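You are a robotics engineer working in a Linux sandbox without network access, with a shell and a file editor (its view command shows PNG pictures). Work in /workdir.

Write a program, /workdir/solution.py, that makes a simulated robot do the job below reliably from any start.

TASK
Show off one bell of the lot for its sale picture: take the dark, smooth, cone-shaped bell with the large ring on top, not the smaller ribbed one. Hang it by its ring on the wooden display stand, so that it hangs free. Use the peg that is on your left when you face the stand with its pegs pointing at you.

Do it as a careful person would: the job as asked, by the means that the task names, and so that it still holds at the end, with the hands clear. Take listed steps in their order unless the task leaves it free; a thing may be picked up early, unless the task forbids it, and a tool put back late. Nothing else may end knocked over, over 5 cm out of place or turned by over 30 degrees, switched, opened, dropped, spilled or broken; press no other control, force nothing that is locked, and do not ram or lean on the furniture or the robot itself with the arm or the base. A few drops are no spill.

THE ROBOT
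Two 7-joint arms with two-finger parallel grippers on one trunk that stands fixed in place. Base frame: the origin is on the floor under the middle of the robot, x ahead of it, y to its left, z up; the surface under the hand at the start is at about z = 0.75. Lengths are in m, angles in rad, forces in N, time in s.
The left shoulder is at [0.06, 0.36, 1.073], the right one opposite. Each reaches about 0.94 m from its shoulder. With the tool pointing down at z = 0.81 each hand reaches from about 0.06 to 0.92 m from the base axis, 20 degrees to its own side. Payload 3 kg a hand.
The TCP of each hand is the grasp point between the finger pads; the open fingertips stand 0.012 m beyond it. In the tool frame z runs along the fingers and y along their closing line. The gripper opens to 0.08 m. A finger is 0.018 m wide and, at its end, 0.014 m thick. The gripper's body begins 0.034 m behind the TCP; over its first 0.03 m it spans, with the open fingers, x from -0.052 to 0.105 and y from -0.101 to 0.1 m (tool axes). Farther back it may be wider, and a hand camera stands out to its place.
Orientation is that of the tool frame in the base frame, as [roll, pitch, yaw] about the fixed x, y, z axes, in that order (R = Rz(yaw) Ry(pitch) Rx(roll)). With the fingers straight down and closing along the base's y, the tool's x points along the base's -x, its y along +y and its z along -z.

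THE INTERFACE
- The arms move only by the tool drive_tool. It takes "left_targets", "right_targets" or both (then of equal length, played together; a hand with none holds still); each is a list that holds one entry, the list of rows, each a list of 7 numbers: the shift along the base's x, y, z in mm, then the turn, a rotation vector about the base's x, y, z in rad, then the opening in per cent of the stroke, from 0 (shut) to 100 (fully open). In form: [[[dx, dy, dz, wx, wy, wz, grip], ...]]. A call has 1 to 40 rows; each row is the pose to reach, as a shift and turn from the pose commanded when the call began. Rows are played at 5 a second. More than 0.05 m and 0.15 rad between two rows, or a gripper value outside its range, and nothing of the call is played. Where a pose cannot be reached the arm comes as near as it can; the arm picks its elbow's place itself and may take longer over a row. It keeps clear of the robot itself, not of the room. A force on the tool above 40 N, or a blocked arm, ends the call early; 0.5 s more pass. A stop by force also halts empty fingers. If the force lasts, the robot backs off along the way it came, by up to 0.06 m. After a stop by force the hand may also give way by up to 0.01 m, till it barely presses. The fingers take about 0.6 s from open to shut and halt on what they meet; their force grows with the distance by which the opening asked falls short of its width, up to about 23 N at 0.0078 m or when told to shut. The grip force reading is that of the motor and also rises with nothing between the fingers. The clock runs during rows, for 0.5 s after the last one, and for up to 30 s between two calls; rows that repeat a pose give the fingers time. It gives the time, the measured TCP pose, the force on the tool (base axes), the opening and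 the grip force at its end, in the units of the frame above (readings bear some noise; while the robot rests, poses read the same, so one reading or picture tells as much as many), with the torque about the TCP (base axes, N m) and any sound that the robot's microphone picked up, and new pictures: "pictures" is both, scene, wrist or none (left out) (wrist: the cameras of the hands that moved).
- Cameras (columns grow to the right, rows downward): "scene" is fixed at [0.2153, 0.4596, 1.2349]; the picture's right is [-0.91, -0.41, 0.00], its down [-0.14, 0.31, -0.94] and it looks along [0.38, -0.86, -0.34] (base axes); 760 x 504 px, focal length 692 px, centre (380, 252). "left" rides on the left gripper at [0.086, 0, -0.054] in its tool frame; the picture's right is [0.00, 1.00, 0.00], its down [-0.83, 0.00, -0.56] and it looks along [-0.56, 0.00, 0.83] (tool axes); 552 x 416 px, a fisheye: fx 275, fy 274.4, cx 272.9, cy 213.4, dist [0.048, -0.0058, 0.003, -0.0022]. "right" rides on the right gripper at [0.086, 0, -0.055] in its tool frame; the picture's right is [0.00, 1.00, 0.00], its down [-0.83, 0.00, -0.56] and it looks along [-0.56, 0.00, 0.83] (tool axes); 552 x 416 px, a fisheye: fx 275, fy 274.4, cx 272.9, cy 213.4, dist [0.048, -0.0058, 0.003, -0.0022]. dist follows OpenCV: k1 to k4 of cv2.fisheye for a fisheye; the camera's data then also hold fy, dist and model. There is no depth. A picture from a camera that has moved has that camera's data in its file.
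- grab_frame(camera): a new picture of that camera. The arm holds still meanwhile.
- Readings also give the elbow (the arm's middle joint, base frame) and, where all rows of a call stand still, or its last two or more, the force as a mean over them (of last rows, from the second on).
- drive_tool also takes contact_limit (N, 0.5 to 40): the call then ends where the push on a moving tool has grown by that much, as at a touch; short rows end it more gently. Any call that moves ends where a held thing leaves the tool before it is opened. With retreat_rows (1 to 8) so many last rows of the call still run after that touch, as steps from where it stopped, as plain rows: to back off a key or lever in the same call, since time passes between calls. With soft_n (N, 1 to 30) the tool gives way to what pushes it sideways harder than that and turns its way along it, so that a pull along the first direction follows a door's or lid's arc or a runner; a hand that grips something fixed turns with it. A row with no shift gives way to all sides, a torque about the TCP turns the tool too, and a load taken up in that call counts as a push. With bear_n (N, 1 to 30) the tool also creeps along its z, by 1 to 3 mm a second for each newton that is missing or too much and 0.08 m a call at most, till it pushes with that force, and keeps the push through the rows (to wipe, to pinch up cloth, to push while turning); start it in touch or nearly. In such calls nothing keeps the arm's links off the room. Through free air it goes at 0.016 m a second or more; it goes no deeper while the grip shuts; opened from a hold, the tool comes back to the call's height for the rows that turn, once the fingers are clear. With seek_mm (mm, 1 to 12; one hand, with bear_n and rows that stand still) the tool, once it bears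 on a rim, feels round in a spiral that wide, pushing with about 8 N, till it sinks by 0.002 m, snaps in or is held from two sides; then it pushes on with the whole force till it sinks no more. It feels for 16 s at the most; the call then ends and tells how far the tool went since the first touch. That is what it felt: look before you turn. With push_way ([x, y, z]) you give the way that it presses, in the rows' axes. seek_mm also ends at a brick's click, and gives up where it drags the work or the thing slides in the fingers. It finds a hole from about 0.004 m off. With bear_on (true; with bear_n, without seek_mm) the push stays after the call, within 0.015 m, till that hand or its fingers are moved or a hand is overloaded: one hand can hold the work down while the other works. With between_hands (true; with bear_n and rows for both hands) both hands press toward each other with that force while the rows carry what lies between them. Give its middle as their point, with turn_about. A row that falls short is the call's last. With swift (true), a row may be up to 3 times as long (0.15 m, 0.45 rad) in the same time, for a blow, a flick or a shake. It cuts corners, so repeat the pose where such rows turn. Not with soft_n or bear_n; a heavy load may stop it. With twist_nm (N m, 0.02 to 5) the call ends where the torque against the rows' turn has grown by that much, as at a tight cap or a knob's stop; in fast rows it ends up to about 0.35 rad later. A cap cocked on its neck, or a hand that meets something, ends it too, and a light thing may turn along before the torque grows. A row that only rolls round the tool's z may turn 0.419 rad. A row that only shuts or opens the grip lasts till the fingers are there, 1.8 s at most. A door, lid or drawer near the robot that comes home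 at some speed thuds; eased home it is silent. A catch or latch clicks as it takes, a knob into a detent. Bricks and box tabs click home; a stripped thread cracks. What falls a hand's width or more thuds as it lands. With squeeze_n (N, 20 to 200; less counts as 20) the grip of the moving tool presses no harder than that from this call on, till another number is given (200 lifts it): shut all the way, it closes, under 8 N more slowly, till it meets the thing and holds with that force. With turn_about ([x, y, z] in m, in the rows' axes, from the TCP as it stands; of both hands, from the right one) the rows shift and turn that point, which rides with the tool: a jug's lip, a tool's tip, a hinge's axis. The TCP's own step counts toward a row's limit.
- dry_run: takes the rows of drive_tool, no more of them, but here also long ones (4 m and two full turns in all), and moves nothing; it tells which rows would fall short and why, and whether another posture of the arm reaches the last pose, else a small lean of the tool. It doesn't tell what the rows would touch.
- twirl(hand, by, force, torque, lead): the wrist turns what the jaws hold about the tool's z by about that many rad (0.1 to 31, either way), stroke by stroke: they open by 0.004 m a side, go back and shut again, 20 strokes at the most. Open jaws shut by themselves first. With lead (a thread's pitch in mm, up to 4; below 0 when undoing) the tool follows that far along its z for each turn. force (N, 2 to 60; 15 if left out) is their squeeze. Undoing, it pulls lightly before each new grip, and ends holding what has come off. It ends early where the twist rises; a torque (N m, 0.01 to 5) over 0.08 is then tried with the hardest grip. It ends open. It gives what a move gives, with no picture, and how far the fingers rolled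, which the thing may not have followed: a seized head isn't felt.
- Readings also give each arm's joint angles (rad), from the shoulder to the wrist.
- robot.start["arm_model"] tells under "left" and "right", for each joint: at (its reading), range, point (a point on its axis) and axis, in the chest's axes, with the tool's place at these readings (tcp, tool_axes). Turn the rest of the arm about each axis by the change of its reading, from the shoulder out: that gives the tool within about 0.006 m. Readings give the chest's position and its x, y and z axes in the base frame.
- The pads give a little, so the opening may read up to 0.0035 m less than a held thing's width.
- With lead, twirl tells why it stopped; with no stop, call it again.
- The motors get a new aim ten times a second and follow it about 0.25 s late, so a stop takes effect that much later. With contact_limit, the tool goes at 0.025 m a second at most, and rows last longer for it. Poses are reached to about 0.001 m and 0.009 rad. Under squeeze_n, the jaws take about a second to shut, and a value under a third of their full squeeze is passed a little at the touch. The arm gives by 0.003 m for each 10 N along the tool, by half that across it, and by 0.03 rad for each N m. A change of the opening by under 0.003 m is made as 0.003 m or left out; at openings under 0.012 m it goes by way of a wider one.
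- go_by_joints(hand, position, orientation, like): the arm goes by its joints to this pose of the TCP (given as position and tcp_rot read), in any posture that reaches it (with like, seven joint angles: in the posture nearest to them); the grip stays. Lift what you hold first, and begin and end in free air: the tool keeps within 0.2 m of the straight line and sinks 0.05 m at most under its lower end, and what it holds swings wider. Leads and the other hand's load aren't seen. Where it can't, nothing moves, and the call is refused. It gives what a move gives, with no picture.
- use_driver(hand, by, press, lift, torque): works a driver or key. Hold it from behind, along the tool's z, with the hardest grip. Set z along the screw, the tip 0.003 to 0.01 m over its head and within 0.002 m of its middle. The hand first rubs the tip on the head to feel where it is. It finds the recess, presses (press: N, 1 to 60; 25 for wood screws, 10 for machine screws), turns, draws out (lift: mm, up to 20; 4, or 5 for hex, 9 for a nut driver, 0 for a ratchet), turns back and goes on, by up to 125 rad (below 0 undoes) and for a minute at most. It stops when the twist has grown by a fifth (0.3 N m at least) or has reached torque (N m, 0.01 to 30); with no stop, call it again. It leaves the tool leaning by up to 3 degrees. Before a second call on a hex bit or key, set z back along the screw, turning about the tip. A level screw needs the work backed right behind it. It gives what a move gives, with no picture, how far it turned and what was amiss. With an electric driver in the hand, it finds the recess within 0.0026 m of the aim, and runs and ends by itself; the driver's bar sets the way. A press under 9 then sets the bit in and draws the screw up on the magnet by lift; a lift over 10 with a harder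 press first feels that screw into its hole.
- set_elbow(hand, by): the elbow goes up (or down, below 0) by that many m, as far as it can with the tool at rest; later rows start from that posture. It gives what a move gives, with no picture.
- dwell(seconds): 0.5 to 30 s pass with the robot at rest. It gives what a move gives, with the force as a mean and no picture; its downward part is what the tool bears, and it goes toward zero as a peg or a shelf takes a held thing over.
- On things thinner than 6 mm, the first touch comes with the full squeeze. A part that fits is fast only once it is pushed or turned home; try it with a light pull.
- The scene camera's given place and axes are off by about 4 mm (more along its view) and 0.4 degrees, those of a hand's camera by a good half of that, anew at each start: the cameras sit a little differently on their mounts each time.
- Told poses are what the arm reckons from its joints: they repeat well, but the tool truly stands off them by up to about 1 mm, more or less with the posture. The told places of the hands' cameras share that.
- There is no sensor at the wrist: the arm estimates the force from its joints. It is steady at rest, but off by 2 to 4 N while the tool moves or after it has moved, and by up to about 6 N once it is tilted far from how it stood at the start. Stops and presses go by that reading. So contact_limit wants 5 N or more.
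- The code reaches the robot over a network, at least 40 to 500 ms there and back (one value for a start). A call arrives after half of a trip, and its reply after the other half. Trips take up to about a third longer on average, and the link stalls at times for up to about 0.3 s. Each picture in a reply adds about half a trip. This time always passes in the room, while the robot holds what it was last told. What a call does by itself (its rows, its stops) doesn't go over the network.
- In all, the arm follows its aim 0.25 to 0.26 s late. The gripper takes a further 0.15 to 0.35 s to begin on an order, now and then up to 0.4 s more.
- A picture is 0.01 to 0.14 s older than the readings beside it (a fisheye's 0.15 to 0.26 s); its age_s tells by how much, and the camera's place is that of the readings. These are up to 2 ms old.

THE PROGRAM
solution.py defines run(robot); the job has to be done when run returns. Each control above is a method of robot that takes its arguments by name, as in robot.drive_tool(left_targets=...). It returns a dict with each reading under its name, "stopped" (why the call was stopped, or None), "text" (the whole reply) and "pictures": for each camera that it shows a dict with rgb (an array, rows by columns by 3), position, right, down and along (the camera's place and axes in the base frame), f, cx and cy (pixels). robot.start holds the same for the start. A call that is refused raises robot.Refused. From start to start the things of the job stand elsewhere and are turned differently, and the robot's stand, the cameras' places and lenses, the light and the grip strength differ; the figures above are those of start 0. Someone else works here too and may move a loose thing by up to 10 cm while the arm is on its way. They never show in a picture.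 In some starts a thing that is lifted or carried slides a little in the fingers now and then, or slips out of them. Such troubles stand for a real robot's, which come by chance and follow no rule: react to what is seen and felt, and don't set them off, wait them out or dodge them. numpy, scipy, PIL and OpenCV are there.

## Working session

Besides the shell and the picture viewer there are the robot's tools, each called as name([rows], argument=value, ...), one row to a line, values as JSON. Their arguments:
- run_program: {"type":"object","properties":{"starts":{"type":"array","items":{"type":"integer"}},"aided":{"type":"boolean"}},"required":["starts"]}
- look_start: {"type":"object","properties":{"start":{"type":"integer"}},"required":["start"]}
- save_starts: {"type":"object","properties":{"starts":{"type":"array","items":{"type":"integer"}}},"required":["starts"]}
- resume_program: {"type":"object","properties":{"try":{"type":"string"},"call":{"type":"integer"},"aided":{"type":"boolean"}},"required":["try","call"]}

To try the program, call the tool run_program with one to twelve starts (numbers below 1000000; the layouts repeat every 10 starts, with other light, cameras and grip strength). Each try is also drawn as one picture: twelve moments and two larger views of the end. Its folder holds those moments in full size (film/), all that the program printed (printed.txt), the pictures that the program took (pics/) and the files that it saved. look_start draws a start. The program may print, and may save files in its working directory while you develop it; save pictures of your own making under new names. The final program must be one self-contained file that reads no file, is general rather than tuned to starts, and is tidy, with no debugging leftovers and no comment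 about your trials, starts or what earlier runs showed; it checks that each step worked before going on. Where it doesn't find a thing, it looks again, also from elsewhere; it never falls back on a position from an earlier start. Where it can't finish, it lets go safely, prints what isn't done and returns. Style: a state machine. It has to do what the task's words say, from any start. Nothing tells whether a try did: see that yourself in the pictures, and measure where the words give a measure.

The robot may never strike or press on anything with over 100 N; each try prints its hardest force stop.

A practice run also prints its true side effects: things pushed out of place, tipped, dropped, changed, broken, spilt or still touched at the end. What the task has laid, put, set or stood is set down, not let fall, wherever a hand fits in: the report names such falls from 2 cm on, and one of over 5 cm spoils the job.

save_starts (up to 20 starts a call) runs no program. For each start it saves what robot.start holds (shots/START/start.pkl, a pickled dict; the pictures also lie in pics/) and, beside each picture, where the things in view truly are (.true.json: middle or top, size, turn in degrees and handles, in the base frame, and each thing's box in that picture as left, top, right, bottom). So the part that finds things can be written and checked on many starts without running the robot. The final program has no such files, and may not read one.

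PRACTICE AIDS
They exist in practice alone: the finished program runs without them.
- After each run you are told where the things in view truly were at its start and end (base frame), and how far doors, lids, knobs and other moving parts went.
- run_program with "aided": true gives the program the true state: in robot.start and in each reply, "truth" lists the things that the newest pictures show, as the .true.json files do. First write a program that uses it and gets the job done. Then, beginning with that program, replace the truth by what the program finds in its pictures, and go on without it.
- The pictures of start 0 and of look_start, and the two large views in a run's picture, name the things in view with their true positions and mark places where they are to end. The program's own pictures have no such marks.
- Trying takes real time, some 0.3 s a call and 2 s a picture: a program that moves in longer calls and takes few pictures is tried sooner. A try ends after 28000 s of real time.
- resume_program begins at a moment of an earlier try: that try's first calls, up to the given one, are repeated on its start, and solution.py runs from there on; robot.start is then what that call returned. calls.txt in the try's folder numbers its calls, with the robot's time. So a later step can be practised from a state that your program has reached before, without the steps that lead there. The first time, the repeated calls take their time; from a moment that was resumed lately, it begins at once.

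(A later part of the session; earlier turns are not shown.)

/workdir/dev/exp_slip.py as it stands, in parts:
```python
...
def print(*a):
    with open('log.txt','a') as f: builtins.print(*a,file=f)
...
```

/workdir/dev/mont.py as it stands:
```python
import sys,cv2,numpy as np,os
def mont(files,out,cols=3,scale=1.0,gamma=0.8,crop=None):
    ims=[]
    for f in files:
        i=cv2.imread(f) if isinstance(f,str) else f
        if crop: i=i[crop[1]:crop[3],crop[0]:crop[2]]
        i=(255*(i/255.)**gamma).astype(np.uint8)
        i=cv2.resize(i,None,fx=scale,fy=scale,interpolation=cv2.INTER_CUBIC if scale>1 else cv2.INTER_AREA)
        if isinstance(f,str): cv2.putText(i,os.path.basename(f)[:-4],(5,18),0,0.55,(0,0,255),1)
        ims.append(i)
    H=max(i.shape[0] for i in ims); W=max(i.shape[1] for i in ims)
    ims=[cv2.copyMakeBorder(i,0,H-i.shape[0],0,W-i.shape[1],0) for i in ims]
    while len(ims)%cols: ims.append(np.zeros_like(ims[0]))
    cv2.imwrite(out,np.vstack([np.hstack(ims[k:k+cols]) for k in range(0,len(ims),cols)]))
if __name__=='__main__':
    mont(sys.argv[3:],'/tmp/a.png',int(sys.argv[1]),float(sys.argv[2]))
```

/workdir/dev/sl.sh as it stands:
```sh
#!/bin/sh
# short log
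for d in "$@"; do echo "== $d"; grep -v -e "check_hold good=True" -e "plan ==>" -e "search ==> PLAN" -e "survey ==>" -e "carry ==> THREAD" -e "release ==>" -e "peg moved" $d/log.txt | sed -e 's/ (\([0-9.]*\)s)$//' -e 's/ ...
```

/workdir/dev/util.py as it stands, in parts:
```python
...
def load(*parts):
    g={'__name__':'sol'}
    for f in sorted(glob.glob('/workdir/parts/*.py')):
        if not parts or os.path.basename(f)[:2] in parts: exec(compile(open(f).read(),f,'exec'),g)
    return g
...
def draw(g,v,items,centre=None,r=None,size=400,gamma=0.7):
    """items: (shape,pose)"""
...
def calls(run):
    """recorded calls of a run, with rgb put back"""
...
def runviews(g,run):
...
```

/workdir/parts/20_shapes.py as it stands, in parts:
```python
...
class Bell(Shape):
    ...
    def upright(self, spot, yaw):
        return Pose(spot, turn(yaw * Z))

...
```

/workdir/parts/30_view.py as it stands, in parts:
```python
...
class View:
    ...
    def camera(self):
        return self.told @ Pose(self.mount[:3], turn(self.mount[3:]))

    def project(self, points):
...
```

run_program(starts=[0,6,18,3], aided=true)

```text
start 0: the program ran to its end; ended at 138 s after 67 calls; force stops 0; side effects: none; picture: runs/015_start0/film.png
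truly, at the start (base frame, m): ring top bell middle [0.756, -0.051, 0.774], turned 89.0 degrees; left peg of the display stand top [0.464, -0.335, 0.939], turned 34.0 degrees; tiny chain bell middle [0.675, -0.083, 0.756], turned to 0.0 degrees (shut 0.0, open 360.0); tiny string bell middle [0.663, 0.055, 0.761], turned to 0.1 degrees (shut 0.0, open 360.0); mini cow bell clip jaw middle [0.804, -0.099, 0.793], turned to -0.0 degrees (shut 0.0, open 32.0); mini cow bell clip middle [0.809, -0.098, 0.787], turned to -0.6 degrees (shut -55.0, open 55.0); mini cow bell clip jaw middle [0.822, -0.136, 0.793], turned to -0.0 degrees (shut 0.0, open 32.0); ribbed bell middle [0.805, -0.053, 0.766], turned -42.0 degrees; postal scale tare button middle [0.544, -0.585, 0.769], slid to -0.0 (shut 0.0, open 0.002); mini cow bell clip middle [0.827, -0.135, 0.787], turned to -0.6 degrees (shut -55.0, open 55.0); mini cow bell middle [0.807, -0.099, 0.762], turned -81.0 degrees; display stand middle [0.505, -0.306, 0.849], turned 34.0 degrees; small chain bell middle [0.726, -0.181, 0.756], turned to -0.2 degrees (shut 0.0, open 360.0); small chain bell clapper middle [0.713, -0.184, 0.753], turned to 0.0 degrees (shut -26.0, open 26.0); totem pole bell middle [0.867, -0.001, 0.802], turned -69.0 degrees; small string bell middle [0.79, 0.115, 0.764], turned to -3.0 degrees (shut 0.0, open 360.0)
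truly, at the end (base frame, m): ring top bell middle [0.464, -0.334, 0.922], turned -148.0 degrees; left peg of the display stand top [0.464, -0.335, 0.939], turned 34.0 degrees; display stand middle [0.505, -0.306, 0.849], turned 34.0 degrees; postal scale tare button middle [0.544, -0.585, 0.769], slid to -0.0 (shut 0.0, open 0.002); large poly bag middle [0.612, 0.394, 0.752]; ball can lid middle [0.779, 0.485, 0.957], turned -55.0 degrees
truly, parts that move: tiny chain bell turns from 0 (shut) to 360 (open) degrees: 0 at the start, 0 to 0 on the way, 0 at the end; tiny string bell turns from 0 (shut) to 360 (open) degrees: 0.1 at the start, 0.1 to 0.1 on the way, 0.1 at the end; mini cow bell clip jaw turns from 0 (shut) to 32 (open) degrees: -0 at the start, -0 to -0 on the way, -0 at the end; mini cow bell clip turns from -55 (shut) to 55 (open) degrees: -0.6 at the start, -0.6 to -0.6 on the way, -0.6 at the end; mini cow bell clip jaw turns from 0 (shut) to 32 (open) degrees: -0 at the start, -0 to -0 on the way, -0 at the end; postal scale tare button slides from 0 (shut) to 2 (open) mm: -0 at the start, -0 to -0 on the way, -0 at the end; mini cow bell clip turns from -55 (shut) to 55 (open) degrees: -0.6 at the start, -0.6 to -0.6 on the way, -0.6 at the end; small chain bell turns from 0 (shut) to 360 (open) degrees: -0.2 at the start, -0.2 to -0.2 on the way, -0.2 at the end
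The bell hangs by its ring on the left peg.

start 6: the program ran to its end; ended at 655 s after 261 calls; force stops 0; side effects: none; picture: runs/015_start6/film.png
truly, at the start (base frame, m): ring top bell middle [0.77, 0.202, 0.774], turned -93.0 degrees; left peg of the display stand top [0.429, -0.057, 0.939], turned -43.0 degrees; display stand middle [0.467, -0.09, 0.849], turned -43.0 degrees; tiny string bell middle [0.613, 0.104, 0.761], turned to 0.1 degrees (shut 0.0, open 360.0); brass turtle middle [0.583, 0.311, 0.757], turned -50.0 degrees; small chain bell middle [0.676, -0.131, 0.756], turned to -0.2 degrees (shut 0.0, open 360.0); tiny chain bell middle [0.625, -0.033, 0.756], turned to 0.0 degrees (shut 0.0, open 360.0); small string bell middle [0.74, 0.165, 0.764], turned to -3.0 degrees (shut 0.0, open 360.0); postal scale middle [0.58, -0.48, 0.759], turned -90.0 degrees; postal scale tare button middle [0.494, -0.535, 0.769], slid to -0.0 (shut 0.0, open 0.002); medium chain bell middle [0.75, -0.153, 0.757], turned to -1.3 degrees (shut 0.0, open 360.0)
truly, at the end (base frame, m): ring top bell middle [0.431, -0.056, 0.922], turned 137.0 degrees; left peg of the display stand top [0.43, -0.057, 0.939], turned -43.0 degrees; postal scale tare button middle [0.494, -0.535, 0.769], slid to -0.0 (shut 0.0, open 0.002); ball can lid middle [0.729, 0.535, 0.957], turned -55.0 degrees; large poly bag middle [0.563, 0.444, 0.752]; postal scale middle [0.58, -0.48, 0.759], turned -90.0 degrees; tennis ball middle [0.73, 0.533, 0.918], turned -90.0 degrees; pen middle [0.515, -0.625, 0.755], turned -30.0 degrees; brass turtle middle [0.583, 0.311, 0.757], turned -50.0 degrees; brass fish middle [0.569, 0.612, 0.757], turned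 -70.0 degrees
truly, parts that move: tiny string bell turns from 0 (shut) to 360 (open) degrees: 0.1 at the start, 0.1 to 0.1 on the way, 0.1 at the end; small chain bell turns from 0 (shut) to 360 (open) degrees: -0.2 at the start, -0.2 to -0.2 on the way, -0.2 at the end; tiny chain bell turns from 0 (shut) to 360 (open) degrees: 0 at the start, 0 to 0 on the way, 0 at the end; small string bell turns from 0 (shut) to 360 (open) degrees: -3 at the start, -3 to -3 on the way, -3 at the end; postal scale tare button slides from 0 (shut) to 2 (open) mm: -0 at the start, -0 to -0 on the way, -0 at the end; medium chain bell turns from 0 (shut) to 360 (open) degrees: -1.3 at the start, -1.3 to -1.3 on the way, -1.3 at the end; mini cow bell clip jaw turns from 0 (shut) to 32 (open) degrees: -0 at the start, -0 to -0 on the way, -0 at the end; mini cow bell clip turns from -55 (shut) to 55 (open) degrees: -0.6 at the start, -0.6 to -0.6 on the way, -0.6 at the end
The bell hangs by its ring on the left peg.

start 18: the program ran to its end; ended at 154 s after 79 calls; force stops 0; side effects: none; picture: runs/015_start18/film.png
truly, at the start (base frame, m): ring top bell middle [0.701, 0.081, 0.774], turned -123.0 degrees; left peg of the display stand top [0.545, -0.069, 0.939], turned -107.0 degrees; ball can lid middle [0.729, 0.585, 0.957], turned -55.0 degrees; tennis ball middle [0.73, 0.583, 0.918], turned -90.0 degrees; display stand middle [0.532, -0.117, 0.849], turned -107.0 degrees; brass turtle middle [0.583, 0.361, 0.757], turned -50.0 degrees; postal scale middle [0.58, -0.43, 0.759], turned -90.0 degrees; small string bell middle [0.74, 0.215, 0.764], turned to -3.0 degrees (shut 0.0, open 360.0); small string bell clapper middle [0.728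, 0.221, 0.756], turned to -5.7 degrees (shut -28.0, open 28.0); tiny string bell middle [0.613, 0.154, 0.761], turned to 0.1 degrees (shut 0.0, open 360.0); tennis ball can middle [0.729, 0.585, 0.854], turned -55.0 degrees; iron frog figurine middle [0.698, 0.49, 0.767], turned -120.0 degrees; tiny string bell clapper middle [0.6, 0.161, 0.755], turned to 0.1 degrees (shut -26.0, open 26.0); makeup brush middle [0.74, -0.32, 0.766], turned -10.0 degrees; large poly bag middle [0.563, 0.494, 0.752]; postal scale tare button middle [0.494, -0.485, 0.769], slid to -0.0 (shut 0.0, open 0.002)
truly, at the end (base frame, m): ring top bell middle [0.546, -0.07, 0.922], turned -115.0 degrees; left peg of the display stand top [0.545, -0.069, 0.939], turned -107.0 degrees; postal scale tare button middle [0.494, -0.485, 0.769], slid to -0.0 (shut 0.0, open 0.002); pen middle [0.515, -0.575, 0.755], turned -30.0 degrees; postal scale middle [0.58, -0.43, 0.759], turned -90.0 degrees; large poly bag middle [0.563, 0.494, 0.752]; brass turtle middle [0.583, 0.361, 0.757], turned -50.0 degrees; tennis ball middle [0.73, 0.583, 0.918], turned -90.0 degrees
truly, parts that move: small string bell turns from 0 (shut) to 360 (open) degrees: -3 at the start, -3 to -3 on the way, -3 at the end; small string bell clapper turns from -28 (shut) to 28 (open) degrees: -5.7 at the start, -5.7 to -5.7 on the way, -5.7 at the end; tiny string bell turns from 0 (shut) to 360 (open) degrees: 0.1 at the start, 0.1 to 0.1 on the way, 0.1 at the end; tiny string bell clapper turns from -26 (shut) to 26 (open) degrees: 0.1 at the start, 0.1 to 0.1 on the way, 0.1 at the end; postal scale tare button slides from 0 (shut) to 2 (open) mm: -0 at the start, -0 to -0 on the way, -0 at the end; small chain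 bell turns from 0 (shut) to 360 (open) degrees: -0.2 at the start, -0.2 to -0.2 on the way, -0.2 at the end; medium chain bell clapper turns from -25 (shut) to 25 (open) degrees: 0 at the start, 0 to 0 on the way, 0 at the end; medium chain bell turns from 0 (shut) to 360 (open) degrees: -1.3 at the start, -1.3 to -1.3 on the way, -1.3 at the end
The bell hangs by its ring on the left peg.

start 3: the program ran to its end; ended at 1199 s after 449 calls; force stops 0; side effects: none; picture: runs/015_start3/film.png
truly, at the start (base frame, m): ring top bell middle [0.843, 0.142, 0.774], turned 69.0 degrees; left peg of the display stand top [0.504, 0.054, 0.939], turned -24.0 degrees; ball can lid middle [0.729, 0.535, 0.957], turned -55.0 degrees; small chain bell middle [0.676, -0.131, 0.756], turned to -0.2 degrees (shut 0.0, open 360.0); medium chain bell middle [0.75, -0.153, 0.757], turned to -1.3 degrees (shut 0.0, open 360.0); tennis ball middle [0.73, 0.533, 0.918], turned -90.0 degrees; makeup brush middle [0.74, -0.37, 0.766], turned -10.0 degrees; bead chain middle [0.792, -0.227, 0.758], turned -90.0 degrees; large chain bell middle [0.783, -0.176, 0.759], turned to 0.3 degrees (shut 0.0, open 360.0); mini cow bell clip jaw middle [0.772, -0.086, 0.793], turned to -0.0 degrees (shut 0.0, open 32.0); mini cow bell clip middle [0.777, -0.085, 0.787], turned to -0.6 degrees (shut -55.0, open 55.0); postal scale middle [0.58, -0.48, 0.759], turned -90.0 degrees; brass turtle middle [0.583, 0.311, 0.757], turned -50.0 degrees; mini cow bell clip jaw middle [0.754, -0.049, 0.793], turned to -0.0 degrees (shut 0.0, open 32.0); flower handle bell middle [0.819, -0.118, 0.804], turned -86.0 degrees; mini cow bell clip middle [0.759, -0.048, 0.787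], turned to -0.6 degrees (shut -55.0, open 55.0)
truly, at the end (base frame, m): ring top bell middle [0.775, 0.201, 0.776], turned 81.0 degrees; left peg of the display stand top [0.504, 0.054, 0.939], turned -24.0 degrees; postal scale tare button middle [0.494, -0.535, 0.769], slid to -0.0 (shut 0.0, open 0.002); ball can lid middle [0.729, 0.535, 0.957], turned -55.0 degrees; large poly bag middle [0.563, 0.444, 0.752]; postal scale middle [0.58, -0.48, 0.759], turned -90.0 degrees; tennis ball middle [0.73, 0.533, 0.918], turned -90.0 degrees; pen middle [0.515, -0.625, 0.755], turned -30.0 degrees; brass turtle middle [0.583, 0.311, 0.757], turned -50.0 degrees
truly, parts that move: small chain bell turns from 0 (shut) to 360 (open) degrees: -0.2 at the start, -0.2 to -0.2 on the way, -0.2 at the end; medium chain bell turns from 0 (shut) to 360 (open) degrees: -1.3 at the start, -1.3 to -1.3 on the way, -1.3 at the end; large chain bell turns from 0 (shut) to 360 (open) degrees: 0.3 at the start, 0.3 to 0.3 on the way, 0.3 at the end; mini cow bell clip jaw turns from 0 (shut) to 32 (open) degrees: -0 at the start, -0 to -0 on the way, -0 at the end; mini cow bell clip turns from -55 (shut) to 55 (open) degrees: -0.6 at the start, -0.6 to -0.6 on the way, -0.6 at the end; mini cow bell clip jaw turns from 0 (shut) to 32 (open) degrees: -0 at the start, -0 to -0 on the way, -0 at the end; mini cow bell clip turns from -55 (shut) to 55 (open) degrees: -0.6 at the start, -0.6 to -0.6 on the way, -0.6 at the end; tiny chain bell turns from 0 (shut) to 360 (open) degrees: 0 at the start, 0 to 0 on the way, 0 at the end
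Not done: the bell does not hang on the left peg, because the bell with the large ring was not found.
```

```bash
cd /workdir && dev/sl.sh runs/015_start0 runs/015_start6 runs/015_start18 runs/015_start3
```

```text
== runs/015_start0
[29] calibrate left stand [ 505.2 -305.5  750. ] tilt 0 mount [-0.2 -1.2 -0.9 -1.9 -5.7 -2.7]
[35] inspect rough 0.97 -> 0.97 [0.95 1.   0.99] [756.2 -50.4 749.3] tilt 0
[35] grasp right RING_EDGES HANG cost 0.40 pick 0.40 pitch -0 roll -0 yaw -2 in [-0.   -0.    0.07]
[43] calibrate right stand [ 505.8 -305.6  750. ] tilt 0 mount [-0.4  0.7  1.1  0.6  3.6  2.5]
[54] take ==> CARRY t=109 right w=0.0139 TRUE [0.756, -0.051, 0.774] y89 t0
[54] route held: 30 rows, bell low mm 33 64 39 29 29 29 39 89 139 139 139 139 158 208 182
[60] thread ==> RELEASE t=122 right w=0.0139 TRUE [0.464, -0.334, 0.922] y-148 t1
[65] hanging_bell 0.99 [0.99 1.   0.99] depth 25.7 miss [ 0.3 -0.1 -0.9]
[65] verify ==> DONE t=131 right w=0.0359 TRUE [0.464, -0.334, 0.922] y-148 t1
[67] finish DONE
== runs/015_start6
[29] calibrate left stand [466.9 -90.1 750.1] tilt 0 mount [ 2.1 -2.   3.7 -1.3 -0.1 -0.4]
[36] inspect rough 0.89 -> 0.82 [0.91 0.84 0.62] [769.9 201.9 749.3] tilt 0
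[36] grasp left RING_EDGES HANG cost 0.90 pick 0.88 pitch -5 roll 12 yaw 1 in [-0.    0.01  0.07]
[49] take ==> CARRY t=101 left w=0.0138 TRUE [0.77, 0.202, 0.774] y-94 t2
[49] route held: 38 rows, bell low mm 25 78 73 23 14 14 14 14 14 14 61 111 126 130 134 158 208 208 182
  [50] STOP stopped in row 21 (left hand): the held thing left the tool
  dropped near [0.469 0.117 0.844] w 0.0109
[50] carry raised Dropped: the bell slipped out of the fingers
[52] recover ==> SEARCH t=112 left w=0.0211 TRUE [0.464, 0.128, 0.758] y-65 t107
[64] inspect rough 1.00 -> 0.98 [0.96 1.   1.  ] [484.8 137.8 764.5] tilt 107
[64] grasp left RIM STAND cost 1.10 pick 1.10 pitch 18 roll -0 yaw 25 in [0.   0.   0.07]
[76] take ==> SET_DOWN t=171 left w=0.0286 TRUE [0.464, 0.128, 0.758] y-64 t107
[76] route held: 14 rows, bell low mm 14 14 14 14 14 15 19
[81] set_down ==> SEARCH t=184 left w=0.0455 TRUE [0.404, 0.129, 0.774] y-66 t0
[94] inspect rough 0.96 -> 0.95 [0.93 1.   0.95] [403.7 129.1 749.4] tilt 0
[94] grasp left RING_EDGES HANG cost 0.00 pick 0.00 pitch -0 roll -0 yaw 23 in [ 0.   -0.    0.07]
[106] take ==> CARRY t=248 left w=0.0138 TRUE [0.404, 0.129, 0.774] y-66 t1
[106] route held: 22 rows, bell low mm 14 14 14 14 15 65 115 115 137 138 156
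  [107] STOP stopped in row 18 (left hand): the held thing left the tool
  dropped near [ 0.346 -0.049  0.924] w 0.0114
[107] carry raised Dropped: the bell slipped out of the fingers
[109] recover ==> SEARCH t=258 left w=0.0213 TRUE [0.277, -0.001, 0.758] y39 t107
[121] inspect rough 1.00 -> 0.98 [0.96 1.   0.99] [262.2  16.5 764.2] tilt 106
[121] grasp left RIM STAND cost 1.05 pick 1.05 pitch 24 roll -0 yaw 129 in [0.   0.   0.07]
[132] take ==> SET_DOWN t=316 left w=0.0286 TRUE [0.277, -0.001, 0.758] y39 t107
[132] route held: 56 rows, bell low mm 14 14 14 14 14 14 14 14 14 14 14 14 14 14 14 16 18 19 20 22 26 28 29 29 27 22 18 20
  [136] STOP stopped in row 4 (left hand): the held thing left the tool
  dropped near [0.425 0.183 0.791] w 0.0239
[136] set_down raised Dropped: the bell slipped out of the fingers
[138] recover ==> SEARCH t=336 left w=0.0338 TRUE [0.427, 0.035, 0.758] y-162 t107
[150] inspect rough 0.98 -> 0.99 [0.98 1.   1.  ] [434.3  12.7 763.9] tilt 106
[150] grasp left RIM STAND cost 1.05 pick 1.05 pitch 21 roll -0 yaw -72 in [-0.01  0.02  0.07]
[161] take ==> SET_DOWN t=394 left w=0.0286 TRUE [0.427, 0.035, 0.758] y-161 t107
[162] route held: 15 rows, bell low mm 67 16 14 14 14 15 15 19
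[168] set_down ==> SEARCH t=411 left w=0.0455 TRUE [0.468, 0.186, 0.774] y-132 t0
[181] inspect rough 0.90 -> 0.93 [0.92 0.99 0.85] [467.3 186.2 749.2] tilt 0
[181] grasp left RING_EDGES HANG cost 0.00 pick 0.00 pitch 0 roll -0 yaw 139 in [0.   0.   0.07]
[193] take ==> CARRY t=474 left w=0.0138 TRUE [0.468, 0.186, 0.774] y-132 t0
[193] route held: 45 rows, bell low mm 14 14 14 14 14 14 14 14 14 14 14 14 14 14 14 14 48 98 123 123 138 138 156
  [194] STOP stopped in row 13 (left hand): the held thing left the tool
  dropped near [0.356 0.111 0.801] w 0.0112
[194] carry raised Dropped: the bell slipped out of the fingers
[196] recover ==> SEARCH t=483 left w=0.0213 TRUE [0.379, 0.127, 0.774] y-119 t0
[210] inspect rough 0.96 -> 0.93 [0.94 0.98 0.83] [379.3 127.  748.7] tilt 0
[210] grasp left RING_EDGES HANG cost 0.00 pick 0.00 pitch -0 roll -0 yaw -30 in [-0.   -0.    0.07]
[222] take ==> CARRY t=551 left w=0.0138 TRUE [0.38, 0.127, 0.774] y-119 t0
[222] route held: 22 rows, bell low mm 14 14 14 14 14 14 24 74 124 124 156
  [223] STOP stopped in row 12 (left hand): the held thing left the tool
  dropped near [ 0.304 -0.001  0.8  ] w 0.012
[223] carry raised Dropped: the bell slipped out of the fingers
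[225] recover ==> SEARCH t=560 left w=0.0218 TRUE [0.298, 0.01, 0.775] y-12 t6
[238] inspect rough 0.94 -> 0.93 [0.91 1.   0.87] [297.9  11.8 748.9] tilt 0
[238] grasp left RING_EDGES HANG cost 0.00 pick 0.00 pitch -0 roll 0 yaw -101 in [ 0.   -0.    0.07]
[249] take ==> CARRY t=621 left w=0.0138 TRUE [0.299, 0.012, 0.774] y-12 t0
[249] route held: 26 rows, bell low mm 14 14 14 14 14 14 14 14 14 48 98 123 156
[255] thread ==> RELEASE t=636 left w=0.0138 TRUE [0.431, -0.056, 0.922] y137 t1
[260] hanging_bell 1.00 [1. 1. 1.] depth 26.0 miss [ 0.2 -0.1 -1. ]
[260] verify ==> DONE t=646 left w=0.0359 TRUE [0.431, -0.056, 0.922] y137 t1
[261] finish DONE
== runs/015_start18
[27] calibrate left stand [ 531.9 -117.2  750. ] tilt 0 mount [-0.8 -0.2 -1.4  2.3  3.6 -1. ]
[34] inspect rough 0.86 -> 0.94 [0.94 1.   0.89] [701.   80.6 748.9] tilt 0
[34] grasp left RING_EDGES HANG cost 0.25 pick 0.25 pitch 0 roll 0 yaw 149 in [-0.   -0.    0.07]
[42] setback the bell was not where it had been seen
[42] take ==> SEARCH t=74 left w=0.0360 TRUE [0.727, 0.127, 0.774] y-124 t0
[57] inspect rough 0.94 -> 0.96 [0.95 1.   0.94] [726.5 127.  749.1] tilt 0
[57] grasp left RING_EDGES HANG cost 0.26 pick 0.26 pitch -0 roll -0 yaw -32 in [-0.   -0.    0.07]
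[68] take ==> CARRY t=127 left w=0.0136 TRUE [0.726, 0.127, 0.774] y-124 t0
[68] route held: 27 rows, bell low mm 14 14 32 27 14 14 14 14 29 79 129 179 204 156
[73] thread ==> RELEASE t=138 left w=0.0136 TRUE [0.547, -0.07, 0.922] y-115 t1
[78] hanging_bell 0.94 [0.91 1.   0.98] depth 27.8 miss [ 0.5 -0.3 -3.2]
[78] verify ==> DONE t=146 left w=0.0356 TRUE [0.546, -0.07, 0.922] y-115 t1
[79] finish DONE
== runs/015_start3
[27] calibrate left stand [550.   34.3 750. ] tilt 0 mount [-0.3 -1.3 -1.1  2.  -2.2 -3.7]
[33] inspect rough 0.98 -> 0.98 [0.96 1.   1.  ] [843.1 141.2 748.9] tilt 0
[33] grasp left RING_EDGES HANG cost 2.41 pick 2.21 pitch 25 roll -12 yaw -40 in [-0.07  0.02  0.13]
[39] grasp left RING_EDGES HANG cost 2.41 pick 2.21 pitch 25 roll -12 yaw -40 in [-0.07  0.02  0.13]
[53] take ==> CARRY t=102 left w=0.0133 TRUE [0.843, 0.142, 0.774] y70 t3
[53] route held: 33 rows, bell low mm 23 30 50 49 38 14 14 15 65 115 153 203 212 212 208 207 154
  [54] STOP stopped in row 7 (left hand): the held thing left the tool
  dropped near [0.757 0.206 0.838] w 0.0115
[54] carry raised Dropped: the bell slipped out of the fingers
[56] recover ==> SEARCH t=108 left w=0.0213 TRUE [0.775, 0.201, 0.776] y81 t9
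[70] calibrate right stand [551.1  34.7 750. ] tilt 0 mount [-0.2 -1.2 -0.9  1.8  2.3  1.6]
[77] inspect rough 0.81 -> 0.22 [0.19 0.29 0.23] [ 666.1 -123.   762.8] tilt 104
[84] inspect rough 0.72 -> 0.22 [0.21 0.25 0.2 ] [ 487.5 -547.1  750.1] tilt 1
[101] inspect rough 0.76 -> 0.42 [0.74 0.28 0.21] [777.9 199.3 750.5] tilt 1
[130] inspect rough 0.51 -> 0.34 [0.27 0.52 0.27] [1048.5 -574.4  749.6] tilt 1
[138] inspect rough 0.50 -> 0.30 [0.32 0.51 0.03] [ 470.7 -587.4  764.6] tilt 102
[145] inspect rough 0.47 -> 0.12 [0.09 0.27 0.01] [ 188.9 -910.8  763.6] tilt 113
[161] route None
[161] route None
[163] inspect rough 0.51 -> 0.36 [0.37 0.29 0.42] [ 742.3 -144.6  763.7] tilt 106
[171] inspect rough 0.48 -> 0.24 [0.3  0.12 0.33] [ 774.6 -159.7  750.7] tilt 1
[179] inspect rough 0.46 -> 0.33 [0.27 0.5  0.22] [1058.4 -173.1  750.2] tilt 1
[179] setback the bell with the large ring was not found
[179] search ==> SEARCH t=436 right w=0.0801 TRUE [0.775, 0.201, 0.776] y81 t9
[224] inspect rough 0.56 -> 0.46 [0.75 0.32 0.21] [777.8 199.4 750.4] tilt 2
[233] inspect rough 0.54 -> 0.33 [0.3  0.43 0.28] [1057.7 -576.3  750.2] tilt 2
[242] inspect rough 0.48 -> 0.26 [0.27 0.19 0.34] [947.6 213.7 763.2] tilt 108
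[262] inspect rough 0.80 -> 0.19 [0.23 0.02 0.31] [596.7 -23.6 781. ] tilt 111
[272] inspect rough 0.47 -> 0.32 [0.26 0.47 0.27] [1058.2 -173.7  750.3] tilt 1
[280] inspect rough 0.47 -> 0.27 [0.23 0.32 0.33] [ 470.3 -590.4  765.3] tilt 107
[280] setback the bell with the large ring was not found
[280] search ==> SEARCH t=715 right w=0.0801 TRUE [0.775, 0.201, 0.776] y81 t9
[325] inspect rough 0.55 -> 0.45 [0.73 0.32 0.21] [777.8 199.3 750.7] tilt 2
[334] inspect rough 0.52 -> 0.34 [0.31 0.45 0.27] [1057.9 -576.6  749.9] tilt 2
[342] inspect rough 0.50 -> 0.34 [0.23 0.42 0.6 ] [ 741.1 -145.5  763.7] tilt 102
[354] setback the bell with the large ring was not found
[354] search ==> SEARCH t=928 left w=0.0353 TRUE [0.775, 0.201, 0.776] y81 t9
[363] route None
[363] route None
[363] route None
[363] inspect rough 0.81 -> None
[363] route None
[363] route None
[363] inspect raised Blocked: there is no clear way for the arm
[363] search raised Blocked: there is no clear way for the arm
[363] setback there is no clear way for the arm
[365] recover ==> SEARCH t=966 left w=0.0455 TRUE [0.775, 0.201, 0.776] y81 t9
[379] inspect rough 0.75 -> 0.24 [0.2  0.28 0.27] [ 486.6 -547.3  751.8] tilt 1
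[392] route None
[417] inspect rough 0.60 -> 0.52 [0.75 0.32 0.38] [778.  199.4 750.8] tilt 2
[426] inspect rough 0.53 -> 0.35 [0.28 0.47 0.34] [1057.4 -576.8  749.8] tilt 1
[435] inspect rough 0.52 -> 0.39 [0.31 0.46 0.51] [ 740.8 -151.8  763.3] tilt 102
[447] setback the bell with the large ring was not found
[447] search ==> SEARCH t=1187 left w=0.0455 TRUE [0.775, 0.201, 0.776] y81 t9
[449] finish NOT DONE the bell with the large ring was not found
```

```bash
cd /workdir && cat dev/util.py && ls runs/015_start3/pics | head -60 | tr '\n' ' '
```

```text
import sys,json,glob,re,os
sys.path.insert(0,'/workdir/dev'); 
import numpy as np, cv2
from mont import mont
def load(*parts):
    g={'__name__':'sol'}
    for f in sorted(glob.glob('/workdir/parts/*.py')):
        if not parts or os.path.basename(f)[:2] in parts: exec(compile(open(f).read(),f,'exec'),g)
    return g
def loadpic(path):
    path=re.sub(r'\.(png|json)$','',path)
    d=json.load(open(path+'.json')); d['rgb']=cv2.imread(path+'.png')[:,:,::-1].copy(); return d
def mkview(g,path,mount=None,width=0.08):
    d=loadpic(path); mount=np.zeros(6) if mount is None else mount
    if 'scene' in path: return g['View'](d,mount)
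    A=np.array([d['right'],d['down'],d['along']]).T
    s=0.563;c=0.8264
    At=np.array([[0,1,0],[-c,0,-s],[-s,0,c]]).T
    R=A@At.T; u,_,vt=np.linalg.svd(R); R=u@vt
    tool=g['Pose'](np.array(d['position'])-R@[0.086,0,-0.054],R)
    return g['View'](d,mount,tool,width)
def draw(g,v,items,centre=None,r=None,size=400,gamma=0.7):
    """items: (shape,pose)"""
    pts=[]
    for sh,po in items:
        p,n,pa=sh.outline(po.local(v.camera.p),0.0008); pts.append(v.project(po.apply(p)))
    if centre is None:
        a=np.vstack(pts); centre=(a.min(0)+a.max(0))/2; r=r or max(a.max(0)-a.min(0))/2*1.4+4
    k=size/2/r; M=np.array([[k,0,size/2-k*centre[0]],[0,k,size/2-k*centre[1]]])
    im=(np.clip(v.rgb[:,:,::-1]*.85,0,1)**gamma*255).astype(np.uint8); im[~v.usable]=im[~v.usable]*.6+np.array([90,0,0])
    im=cv2.warpAffine(im,M,(size,size),flags=cv2.INTER_CUBIC)
    for P in pts:
        for u in P@M[:,:2].T+M[:,2]: cv2.circle(im,(int(u[0]*16),int(u[1]*16)),14,(0,255,0),-1,cv2.LINE_AA,4)
    return im
import pickle
def calls(run):
    """recorded calls of a run, with rgb put back"""
    C=pickle.load(open(f'/workdir/runs/{run}/calls.pkl','rb'))
    files=[f for f in sorted(glob.glob(f'/workdir/runs/{run}/pics/*.png'),key=lambda f:int(os.path.basename(f).split('_')[0]))]
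    first=[f for f in files if os.path.basename(f).startswith('000_')]; rest=[f for f in files if f not in first]
    for k,(name,kw,rep) in enumerate(C):
        if isinstance(rep,tuple): continue
        for cam,p in rep['pictures'].items():
            if k==0: f=[f for f in first if cam in f][0]
            else: f=rest.pop(0); assert cam in f,(f,cam)
            p['file']=f
    return C
def runviews(g,run):
    C=calls(run); R=dict(C[0][2]); arms={s:g['Arm'](None,s,R) for s in('left','right')}; V=[]; T={}
    for k,(name,kw,rep) in enumerate(C):
        if isinstance(rep,tuple): continue
        for t in rep.get('truth',[]) or []: T[t['name']]=t
        if name=='grab_frame':
            a=arms.get(kw['camera'])
            if a is None: continue
            p=rep['pictures'][a.side]; p['rgb']=cv2.imread(p['file'])[:,:,::-1].copy()
            v=g['View'](p,a.mount,a.pose,a.width); v.side=a.side; v.call=k; v.file=p['file']; v.truth=dict(T); V.append(v)
        elif name!='dry_run': R.update(rep)
    return arms,V,T
def mapimg(m):
    h=np.clip((m.clutter-.75)/.15,0,1)
    im=cv2.applyColorMap((h*255).astype(np.uint8),cv2.COLORMAP_JET); im[m.clutter<.7501]=255; im[(m.clutter<.7501)&(m.room==0)]=215; im[~m.on_table]=150; im[m.clutter>2]=60
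    im[m.skyline>m.clutter]=(40,80,120)
    return np.ascontiguousarray(im[::-1,::-1])
000_left.json 000_left.png 000_right.json 000_right.png 000_scene.json 000_scene.png 010_left.json 010_left.png 014_left.json 014_left.png 018_left.json 018_left.png 021_left.json 021_left.png 025_left.json 025_left.png 029_left.json 029_left.png 032_left.json 032_left.png 035_left.json 035_left.png 037_left.json 037_left.png 040_left.json 040_left.png 045_left.json 045_left.png 048_left.json 048_left.png 056_left.json 056_left.png 059_left.json 059_left.png 061_left.json 061_left.png 063_left.json 063_left.png 066_left.json 066_left.png 073_left.json 073_left.png 077_left.json 077_left.png 083_right.json 083_right.png 085_right.json 085_right.png 088_right.json 088_right.png 092_right.json 092_right.png 094_right.json 094_right.png 097_right.json 097_right.png 100_right.json 100_right.png 103_right.json 103_right.png 
```

```bash
cd /workdir && cat dev/mont.py; cat > /tmp/a1.py <<'E'
import sys; sys.path.insert(0,'/workdir/dev')
from util import *
g=load(); arms,V,T=runviews(g,'015_start3')
arms['left'].mount[:]=np.array([-0.3,-1.3,-1.1,2.,-2.2,-3.7])/1000
print([(v.call,v.side) for v in V if v.call<110])
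B=g['BELL']; po=B.upright(np.array([.7779,.1993,.7505]),1.4)
ims=[]
for v in V:
    if 92<v.call<=101 or 54<v.call<64:
        c=v.project(np.array([.776,.2,.77])); d=np.linalg.norm(v.camera.p-po.p)
        ims.append(draw(g,v,[],c,0.06*275/d,400))
print(len(ims)); cv2.imwrite('/tmp/a.png',np.hstack(ims))
E
python /tmp/a1.py
```

```text
import sys,cv2,numpy as np,os
def mont(files,out,cols=3,scale=1.0,gamma=0.8,crop=None):
    ims=[]
    for f in files:
        i=cv2.imread(f) if isinstance(f,str) else f
        if crop: i=i[crop[1]:crop[3],crop[0]:crop[2]]
        i=(255*(i/255.)**gamma).astype(np.uint8)
        i=cv2.resize(i,None,fx=scale,fy=scale,interpolation=cv2.INTER_CUBIC if scale>1 else cv2.INTER_AREA)
        if isinstance(f,str): cv2.putText(i,os.path.basename(f)[:-4],(5,18),0,0.55,(0,0,255),1)
        ims.append(i)
    H=max(i.shape[0] for i in ims); W=max(i.shape[1] for i in ims)
    ims=[cv2.copyMakeBorder(i,0,H-i.shape[0],0,W-i.shape[1],0) for i in ims]
    while len(ims)%cols: ims.append(np.zeros_like(ims[0]))
    cv2.imwrite(out,np.vstack([np.hstack(ims[k:k+cols]) for k in range(0,len(ims),cols)]))
if __name__=='__main__':
    mont(sys.argv[3:],'/tmp/a.png',int(sys.argv[1]),float(sys.argv[2]))
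[(9, 'left'), (12, 'left'), (15, 'left'), (18, 'left'), (21, 'left'), (24, 'left'), (27, 'left'), (29, 'left'), (31, 'left'), (33, 'left'), (37, 'left'), (39, 'left'), (45, 'left'), (47, 'left'), (49, 'left'), (51, 'left'), (53, 'left'), (59, 'left'), (62, 'left'), (66, 'right'), (68, 'right'), (70, 'right'), (73, 'right'), (75, 'right'), (77, 'right'), (80, 'right'), (82, 'right'), (84, 'right'), (87, 'right'), (89, 'right'), (91, 'right'), (93, 'right'), (97, 'left'), (99, 'left'), (101, 'left'), (105, 'left'), (107, 'left'), (109, 'left')]
6
```

View /tmp/a.png

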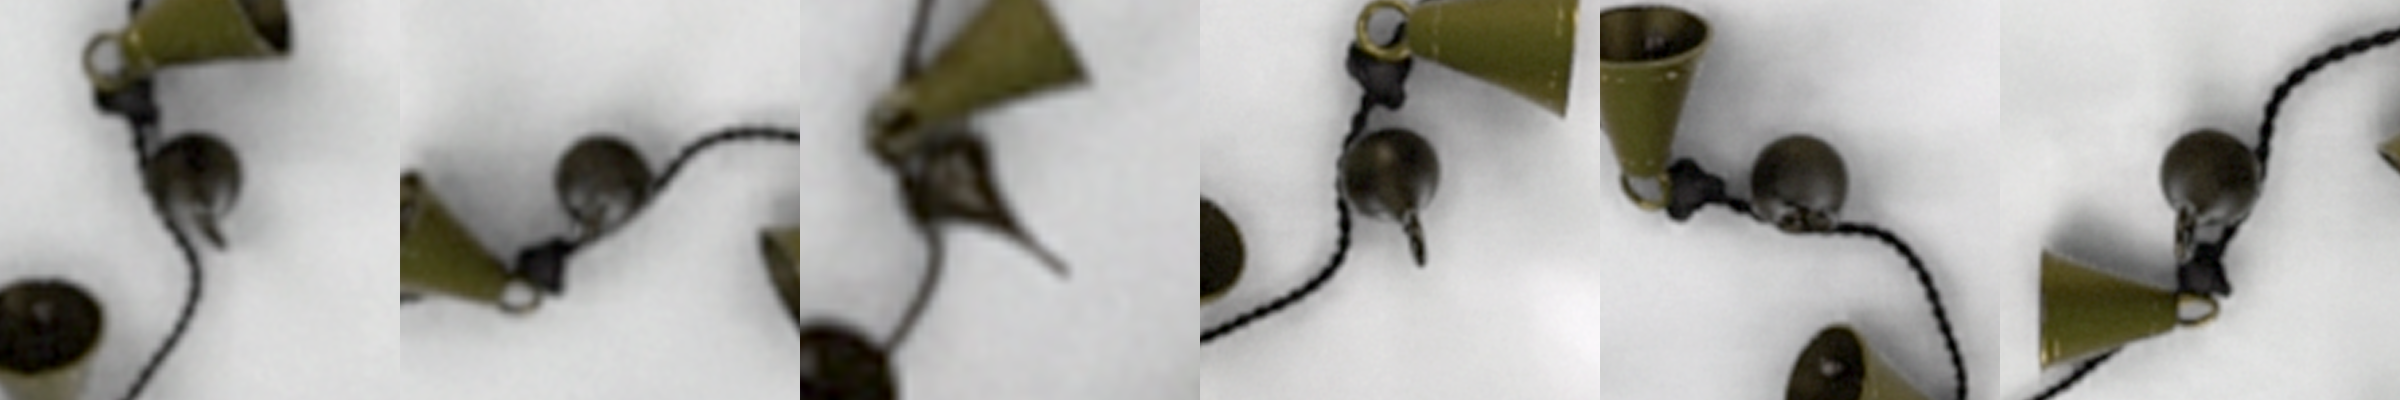

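```bash
cd /workdir && cat > /tmp/a2.py <<'E'
import sys; sys.path.insert(0,'/workdir/dev')
from util import *
np.set_printoptions(precision=3,suppress=True,linewidth=200)
C=calls('015_start3'); R=dict(C[0][2])
for k,(n,kw,rep) in enumerate(C):
    if isinstance(rep,tuple): continue
    R.update(rep)
    if 340<=k<=372 and n!='grab_frame':
        s='left' if ('left_targets' in kw or kw.get('hand')=='left') else 'right'
        print(k,n,s,np.array(R[s+'_position']),np.array(R[s+'_tcp_rot']),np.array(R[s+'_joint angles']),np.array(R[s+'_elbow']))
g=load(); a=g['Arm'](None,'left',dict(C[0][2])); print(a.low,a.high)
a=g['Arm'](None,'right',dict(C[0][2])); print(a.low,a.high)
E
python /tmp/a2.py
```

```text
341 drive_tool right [ 0.749 -0.149  0.9  ] [ 3.138 -0.003  1.946] [ 0.445  0.726 -0.192  1.459  0.157  0.969  1.408] [ 0.311 -0.258  1.256]
343 drive_tool right [ 0.359 -0.451  1.12 ] [-3.14  0.    3.14] [ 0.18  -0.857 -0.377  2.632 -0.291  1.34  -0.003] [-0.12  -0.424  1.338]
344 set_elbow left [0.36 0.45 1.12] [-3.141  0.002  3.141] [-2.806  0.911  2.649  2.625 -0.391  1.379  0.096] [-0.121  0.464  1.324]
345 drive_tool left [0.62  0.45  1.061] [3.138 0.003 1.745] [-1.517  0.529  1.527  1.986 -0.571  1.19  -1.161] [0.151 0.518 1.344]
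347 drive_tool left [0.696 0.243 1.059] [-3.14  -0.001 -2.917] [-0.632  0.487  0.976  1.672 -0.426  1.213  0.668] [0.253 0.416 1.331]
348 drive_tool left [0.739 0.12  1.06 ] [-3.136  0.001 -1.943] [-0.148  0.679  0.719  1.274 -0.442  1.34   1.754] [0.312 0.343 1.28 ]
350 drive_tool left [0.584 0.042 1.073] [ 3.138 -0.001  2.709] [-0.51   0.471  1.229  1.789 -0.473  1.225  0.422] [0.244 0.374 1.342]
351 drive_tool left [0.5  0.   1.08] [3.137 0.004 1.843] [-0.686  0.515  1.559  1.953 -0.553  1.229 -0.229] [0.233 0.395 1.347]
353 drive_tool left [0.42 0.25 1.08] [-3.138 -0.001  0.539] [-1.524  1.203  2.143  2.492 -0.904  1.593 -1.518] [0.142 0.635 1.228]
355 set_elbow left [0.42 0.25 1.08] [-3.138 -0.001  0.539] [-2.334  0.604  2.679  2.571 -0.284  1.141 -2.061] [0.005 0.471 1.375]
356 drive_tool left [0.564 0.211 1.06 ] [ 3.141 -0.004  2.182] [-2.073  0.072  2.374  2.159 -0.059  1.038 -0.627] [0.128 0.356 1.392]
357 drive_tool left [0.708 0.171 1.041] [ 3.14   0.    -2.476] [-2.22  -0.55   2.339  1.559  0.412  1.213  0.712] [0.237 0.225 1.313]
358 drive_tool left [0.719 0.169 1.04 ] [-3.141  0.    -2.365] [-2.231 -0.595  2.325  1.506  0.447  1.234  0.808] [0.245 0.22  1.303]
360 drive_tool left [0.734 0.238 1.04 ] [3.14  0.002 2.236] [-2.37  -0.569  2.382  1.513  0.407  1.22  -0.956] [0.258 0.247 1.307]
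361 drive_tool left [0.737 0.251 1.04 ] [-3.14   0.     1.923] [-2.365 -0.59   2.34   1.504  0.438  1.236 -1.304] [0.261 0.246 1.304]
363 set_elbow left [0.737 0.251 1.04 ] [-3.14   0.     1.923] [-2.724 -0.469  2.822  1.518  0.155  1.18  -1.147] [0.265 0.298 1.319]
364 dwell right [ 0.36 -0.45  1.12] [-3.14  0.    3.14] [ 0.178 -0.855 -0.375  2.632 -0.29   1.339 -0.003] [-0.12  -0.423  1.338]
365 drive_tool left [0.737 0.251 1.04 ] [-3.14   0.     1.923] [-2.724 -0.469  2.822  1.518  0.157  1.18  -1.148] [0.265 0.297 1.319]
366 drive_tool left [0.722 0.181 1.04 ] [-3.14   0.002 -2.676] [-2.138 -0.677  2.149  1.501  0.583  1.278  0.408] [0.244 0.2   1.291]
367 drive_tool left [0.718 0.168 1.04 ] [ 3.14  -0.005 -2.367] [-2.105 -0.703  2.115  1.489  0.614  1.302  0.723] [0.241 0.192 1.286]
369 drive_tool left [0.733 0.238 1.04 ] [3.141 0.002 2.238] [-2.347 -0.579  2.349  1.515  0.429  1.227 -0.965] [0.257 0.243 1.306]
370 drive_tool left [0.737 0.251 1.04 ] [-3.14   0.002  1.919] [-2.365 -0.592  2.339  1.503  0.44   1.236 -1.309] [0.261 0.245 1.303]
372 drive_tool left [0.36 0.45 1.12] [-3.137 -0.004 -3.14 ] [-2.45   1.105  2.429  2.588 -0.618  1.546  0.342] [-0.102  0.564  1.271]
[-2.862 -1.728 -2.862  0.105 -2.862 -0.576 -3.648] [2.862 1.728 2.862 3.037 2.862 3.124 2.077]
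[-2.862 -1.728 -2.862  0.105 -2.862 -0.576 -3.648] [2.862 1.728 2.862 3.037 2.862 3.124 2.077]
```

```bash
cd /workdir && cat > /tmp/a3.py <<'E'
import sys; sys.path.insert(0,'/workdir/dev')
from util import *
np.set_printoptions(precision=2,suppress=True,linewidth=200)
for run in sys.argv[1:]:
    C=pickle.load(open(f'/workdir/runs/{run}/calls.pkl','rb')); R=dict(C[0][2]); st={'left':0,'right':0}; out=[]
    for k,(n,kw,rep) in enumerate(C):
        if isinstance(rep,tuple): continue
        R.update(rep)
        for s in st:
            j=np.array(R[s+'_joint angles']); f=abs(j[2])>1.6
            if f!=st[s]: out.append('%d%s%s'%(k,s[0],'F' if f else 'n')); st[s]=f
    print(run,len(C),' '.join(out))
E
python /tmp/a3.py $(ls runs | grep -E '^0(09|1)')
cat > /tmp/a2.py <<'E'
import sys; sys.path.insert(0,'/workdir/dev')
from util import *
np.set_printoptions(precision=2,suppress=True,linewidth=200)
C=pickle.load(open(f'/workdir/runs/{sys.argv[1]}/calls.pkl','rb')); R=dict(C[0][2])
for k,(n,kw,rep) in enumerate(C):
    if isinstance(rep,tuple): continue
    R.update(rep)
    if int(sys.argv[2])<=k<=int(sys.argv[3]) and n!='grab_frame':
        s='left' if ('left_targets' in kw or kw.get('hand')=='left') else 'right'
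        print(k,n[:5],s[0],'t%.1f'%R['time_s'],np.round(R[s+'_position'],3).tolist(),np.array(R[s+'_tcp_rot']),np.array(R[s+'_joint angles']),np.array(R[s+'_elbow']),'w',R[s+'_grip_width'])
E
python /tmp/a2.py 015_start6 1 30
```

```text
009_start0 77 
010_start20 136 116rF
010_start8 69 
011_start1 68 
011_start2 90 84lF
011_start3 145 125lF
011_start4 132 130lF
011_start5 74 
012_start18 485 439lF 452ln 484lF
012_start26 68 
012_start4 85 82lF
012_start6 251 
012_start7 68 
012_start9 64 
1 drive l t1.2 [0.492, 0.156, 1.12] [ 3.14  0.   -3.14] [ 0.31 -0.24  0.12  2.21  0.03  1.17  0.41] [0.06 0.35 1.4 ] w 0.0801
2 drive l t4.1 [0.36, 0.45, 1.12] [-3.14  0.   -3.14] [ 0.03 -0.82 -0.26  2.64 -0.2   1.31 -0.1 ] [-0.12  0.39  1.35] w 0.0801
3 drive l t5.5 [0.36, 0.45, 1.121] [ 3.14  0.   -3.14] [ 0.03 -0.82 -0.26  2.63 -0.2   1.31 -0.1 ] [-0.12  0.39  1.35] w 0.0801
4 drive r t6.8 [0.467, -0.238, 1.12] [-3.14  0.   -3.14] [ 0.15 -0.41  0.12  2.37  0.05  1.18  0.25] [ 0.01 -0.36  1.39] w 0.0801
5 drive r t9.2 [0.36, -0.45, 1.12] [ 3.14  0.   -3.14] [-0.05 -0.81 -0.2   2.64 -0.15  1.3  -0.15] [-0.11 -0.37  1.35] w 0.0801
6 drive r t10.6 [0.36, -0.45, 1.12] [-3.14  0.   -3.14] [-0.05 -0.81 -0.2   2.64 -0.15  1.3  -0.15] [-0.11 -0.37  1.35] w 0.0801
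7 set_e l t12.0 [0.36, 0.45, 1.12] [ 3.14  0.   -3.14] [-0.12 -0.8  -0.14  2.64 -0.1   1.3  -0.19] [-0.11  0.35  1.35] w 0.0801
8 drive l t13.4 [0.359, 0.42, 1.12] [ 3.14  0.   -3.04] [-0.12 -0.82 -0.07  2.66 -0.05  1.31 -0.04] [-0.12  0.35  1.35] w 0.0801
9 drive l t14.8 [0.361, 0.42, 1.12] [ 3.14  0.   -3.05] [-0.12 -0.82 -0.07  2.65 -0.05  1.3  -0.05] [-0.11  0.35  1.35] w 0.0801
11 drive l t18.5 [0.36, 0.08, 1.12] [ 3.14 -0.    2.94] [ 0.22 -0.51  0.46  2.4   0.24  1.22  0.35] [-0.04  0.34  1.39] w 0.0801
12 drive l t19.8 [0.36, 0.08, 1.12] [ 3.14 -0.    2.94] [ 0.22 -0.51  0.46  2.4   0.24  1.22  0.35] [-0.04  0.34  1.39] w 0.0801
14 drive l t23.5 [0.64, -0.02, 1.12] [-3.14  0.    2.94] [ 0.23  0.49  0.47  1.32 -0.22  1.38  0.49] [0.26 0.28 1.32] w 0.0801
15 drive l t25.1 [0.64, -0.02, 1.06] [-3.14  0.    2.94] [ 0.22  0.5   0.46  1.45 -0.23  1.24  0.51] [0.26 0.28 1.31] w 0.0801
17 drive l t29.1 [0.699, 0.341, 1.061] [ 3.14 -0.    2.85] [-0.27  0.3   0.34  1.71 -0.11  1.15 -0.2 ] [0.23 0.38 1.35] w 0.0801
18 drive l t30.6 [0.7, 0.339, 1.06] [ 3.14 -0.    2.84] [-0.27  0.3   0.34  1.71 -0.11  1.15 -0.2 ] [0.23 0.38 1.35] w 0.0801
20 drive l t36.1 [0.522, 0.003, 1.06] [ 3.14 -0.    1.22] [-0.    0.15  0.69  1.95 -0.11  1.07 -1.19] [0.17 0.31 1.38] w 0.0801
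21 drive l t37.7 [0.498, -0.042, 1.059] [-3.14  0.    0.99] [-0.01  0.21  0.8   1.91 -0.16  1.09 -1.29] [0.18 0.3  1.37] w 0.0801
22 drive l t39.0 [0.498, -0.042, 1.04] [-3.14  0.    1.  ] [ 0.    0.23  0.79  1.93 -0.18  1.05 -1.27] [0.19 0.3  1.37] w 0.0801
24 drive l t43.3 [0.426, -0.048, 1.04] [3.14 0.   2.3 ] [ 0.12  0.04  0.73  2.11 -0.04  1.    0.02] [0.13 0.3  1.39] w 0.0801
25 drive l t44.7 [0.426, -0.048, 1.04] [-3.14 -0.    2.31] [ 0.12  0.04  0.73  2.11 -0.03  1.    0.02] [0.13 0.3  1.39] w 0.0801
27 drive l t49.0 [0.412, -0.119, 1.04] [ 3.14 -0.   -2.69] [ 0.32  0.21  0.66  1.93 -0.14  1.05  1.49] [0.17 0.27 1.37] w 0.0801
28 drive l t50.4 [0.412, -0.119, 1.04] [-3.14 -0.   -2.68] [ 0.31  0.2   0.66  1.94 -0.14  1.04  1.5 ] [0.17 0.27 1.37] w 0.0801
30 set_e l t58.1 [0.412, -0.119, 1.04] [-3.14 -0.   -2.68] [ 0.31  0.2   0.66  1.94 -0.14  1.04  1.5 ] [0.17 0.27 1.37] w 0.0801Traceback (most recent call last):
  File "/tmp/a3.py", line 5, in <module>
    C=pickle.load(open(f'/workdir/runs/{run}/calls.pkl','rb')); R=dict(C[0][2]); st={'left':0,'right':0}; out=[]
                  ~~~~^^^^^^^^^^^^^^^^^^^^^^^^^^^^^^^^^^^^^^^
FileNotFoundError: [Errno 2] No such file or directory: '/workdir/runs/013_start18/calls.pkl'
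```

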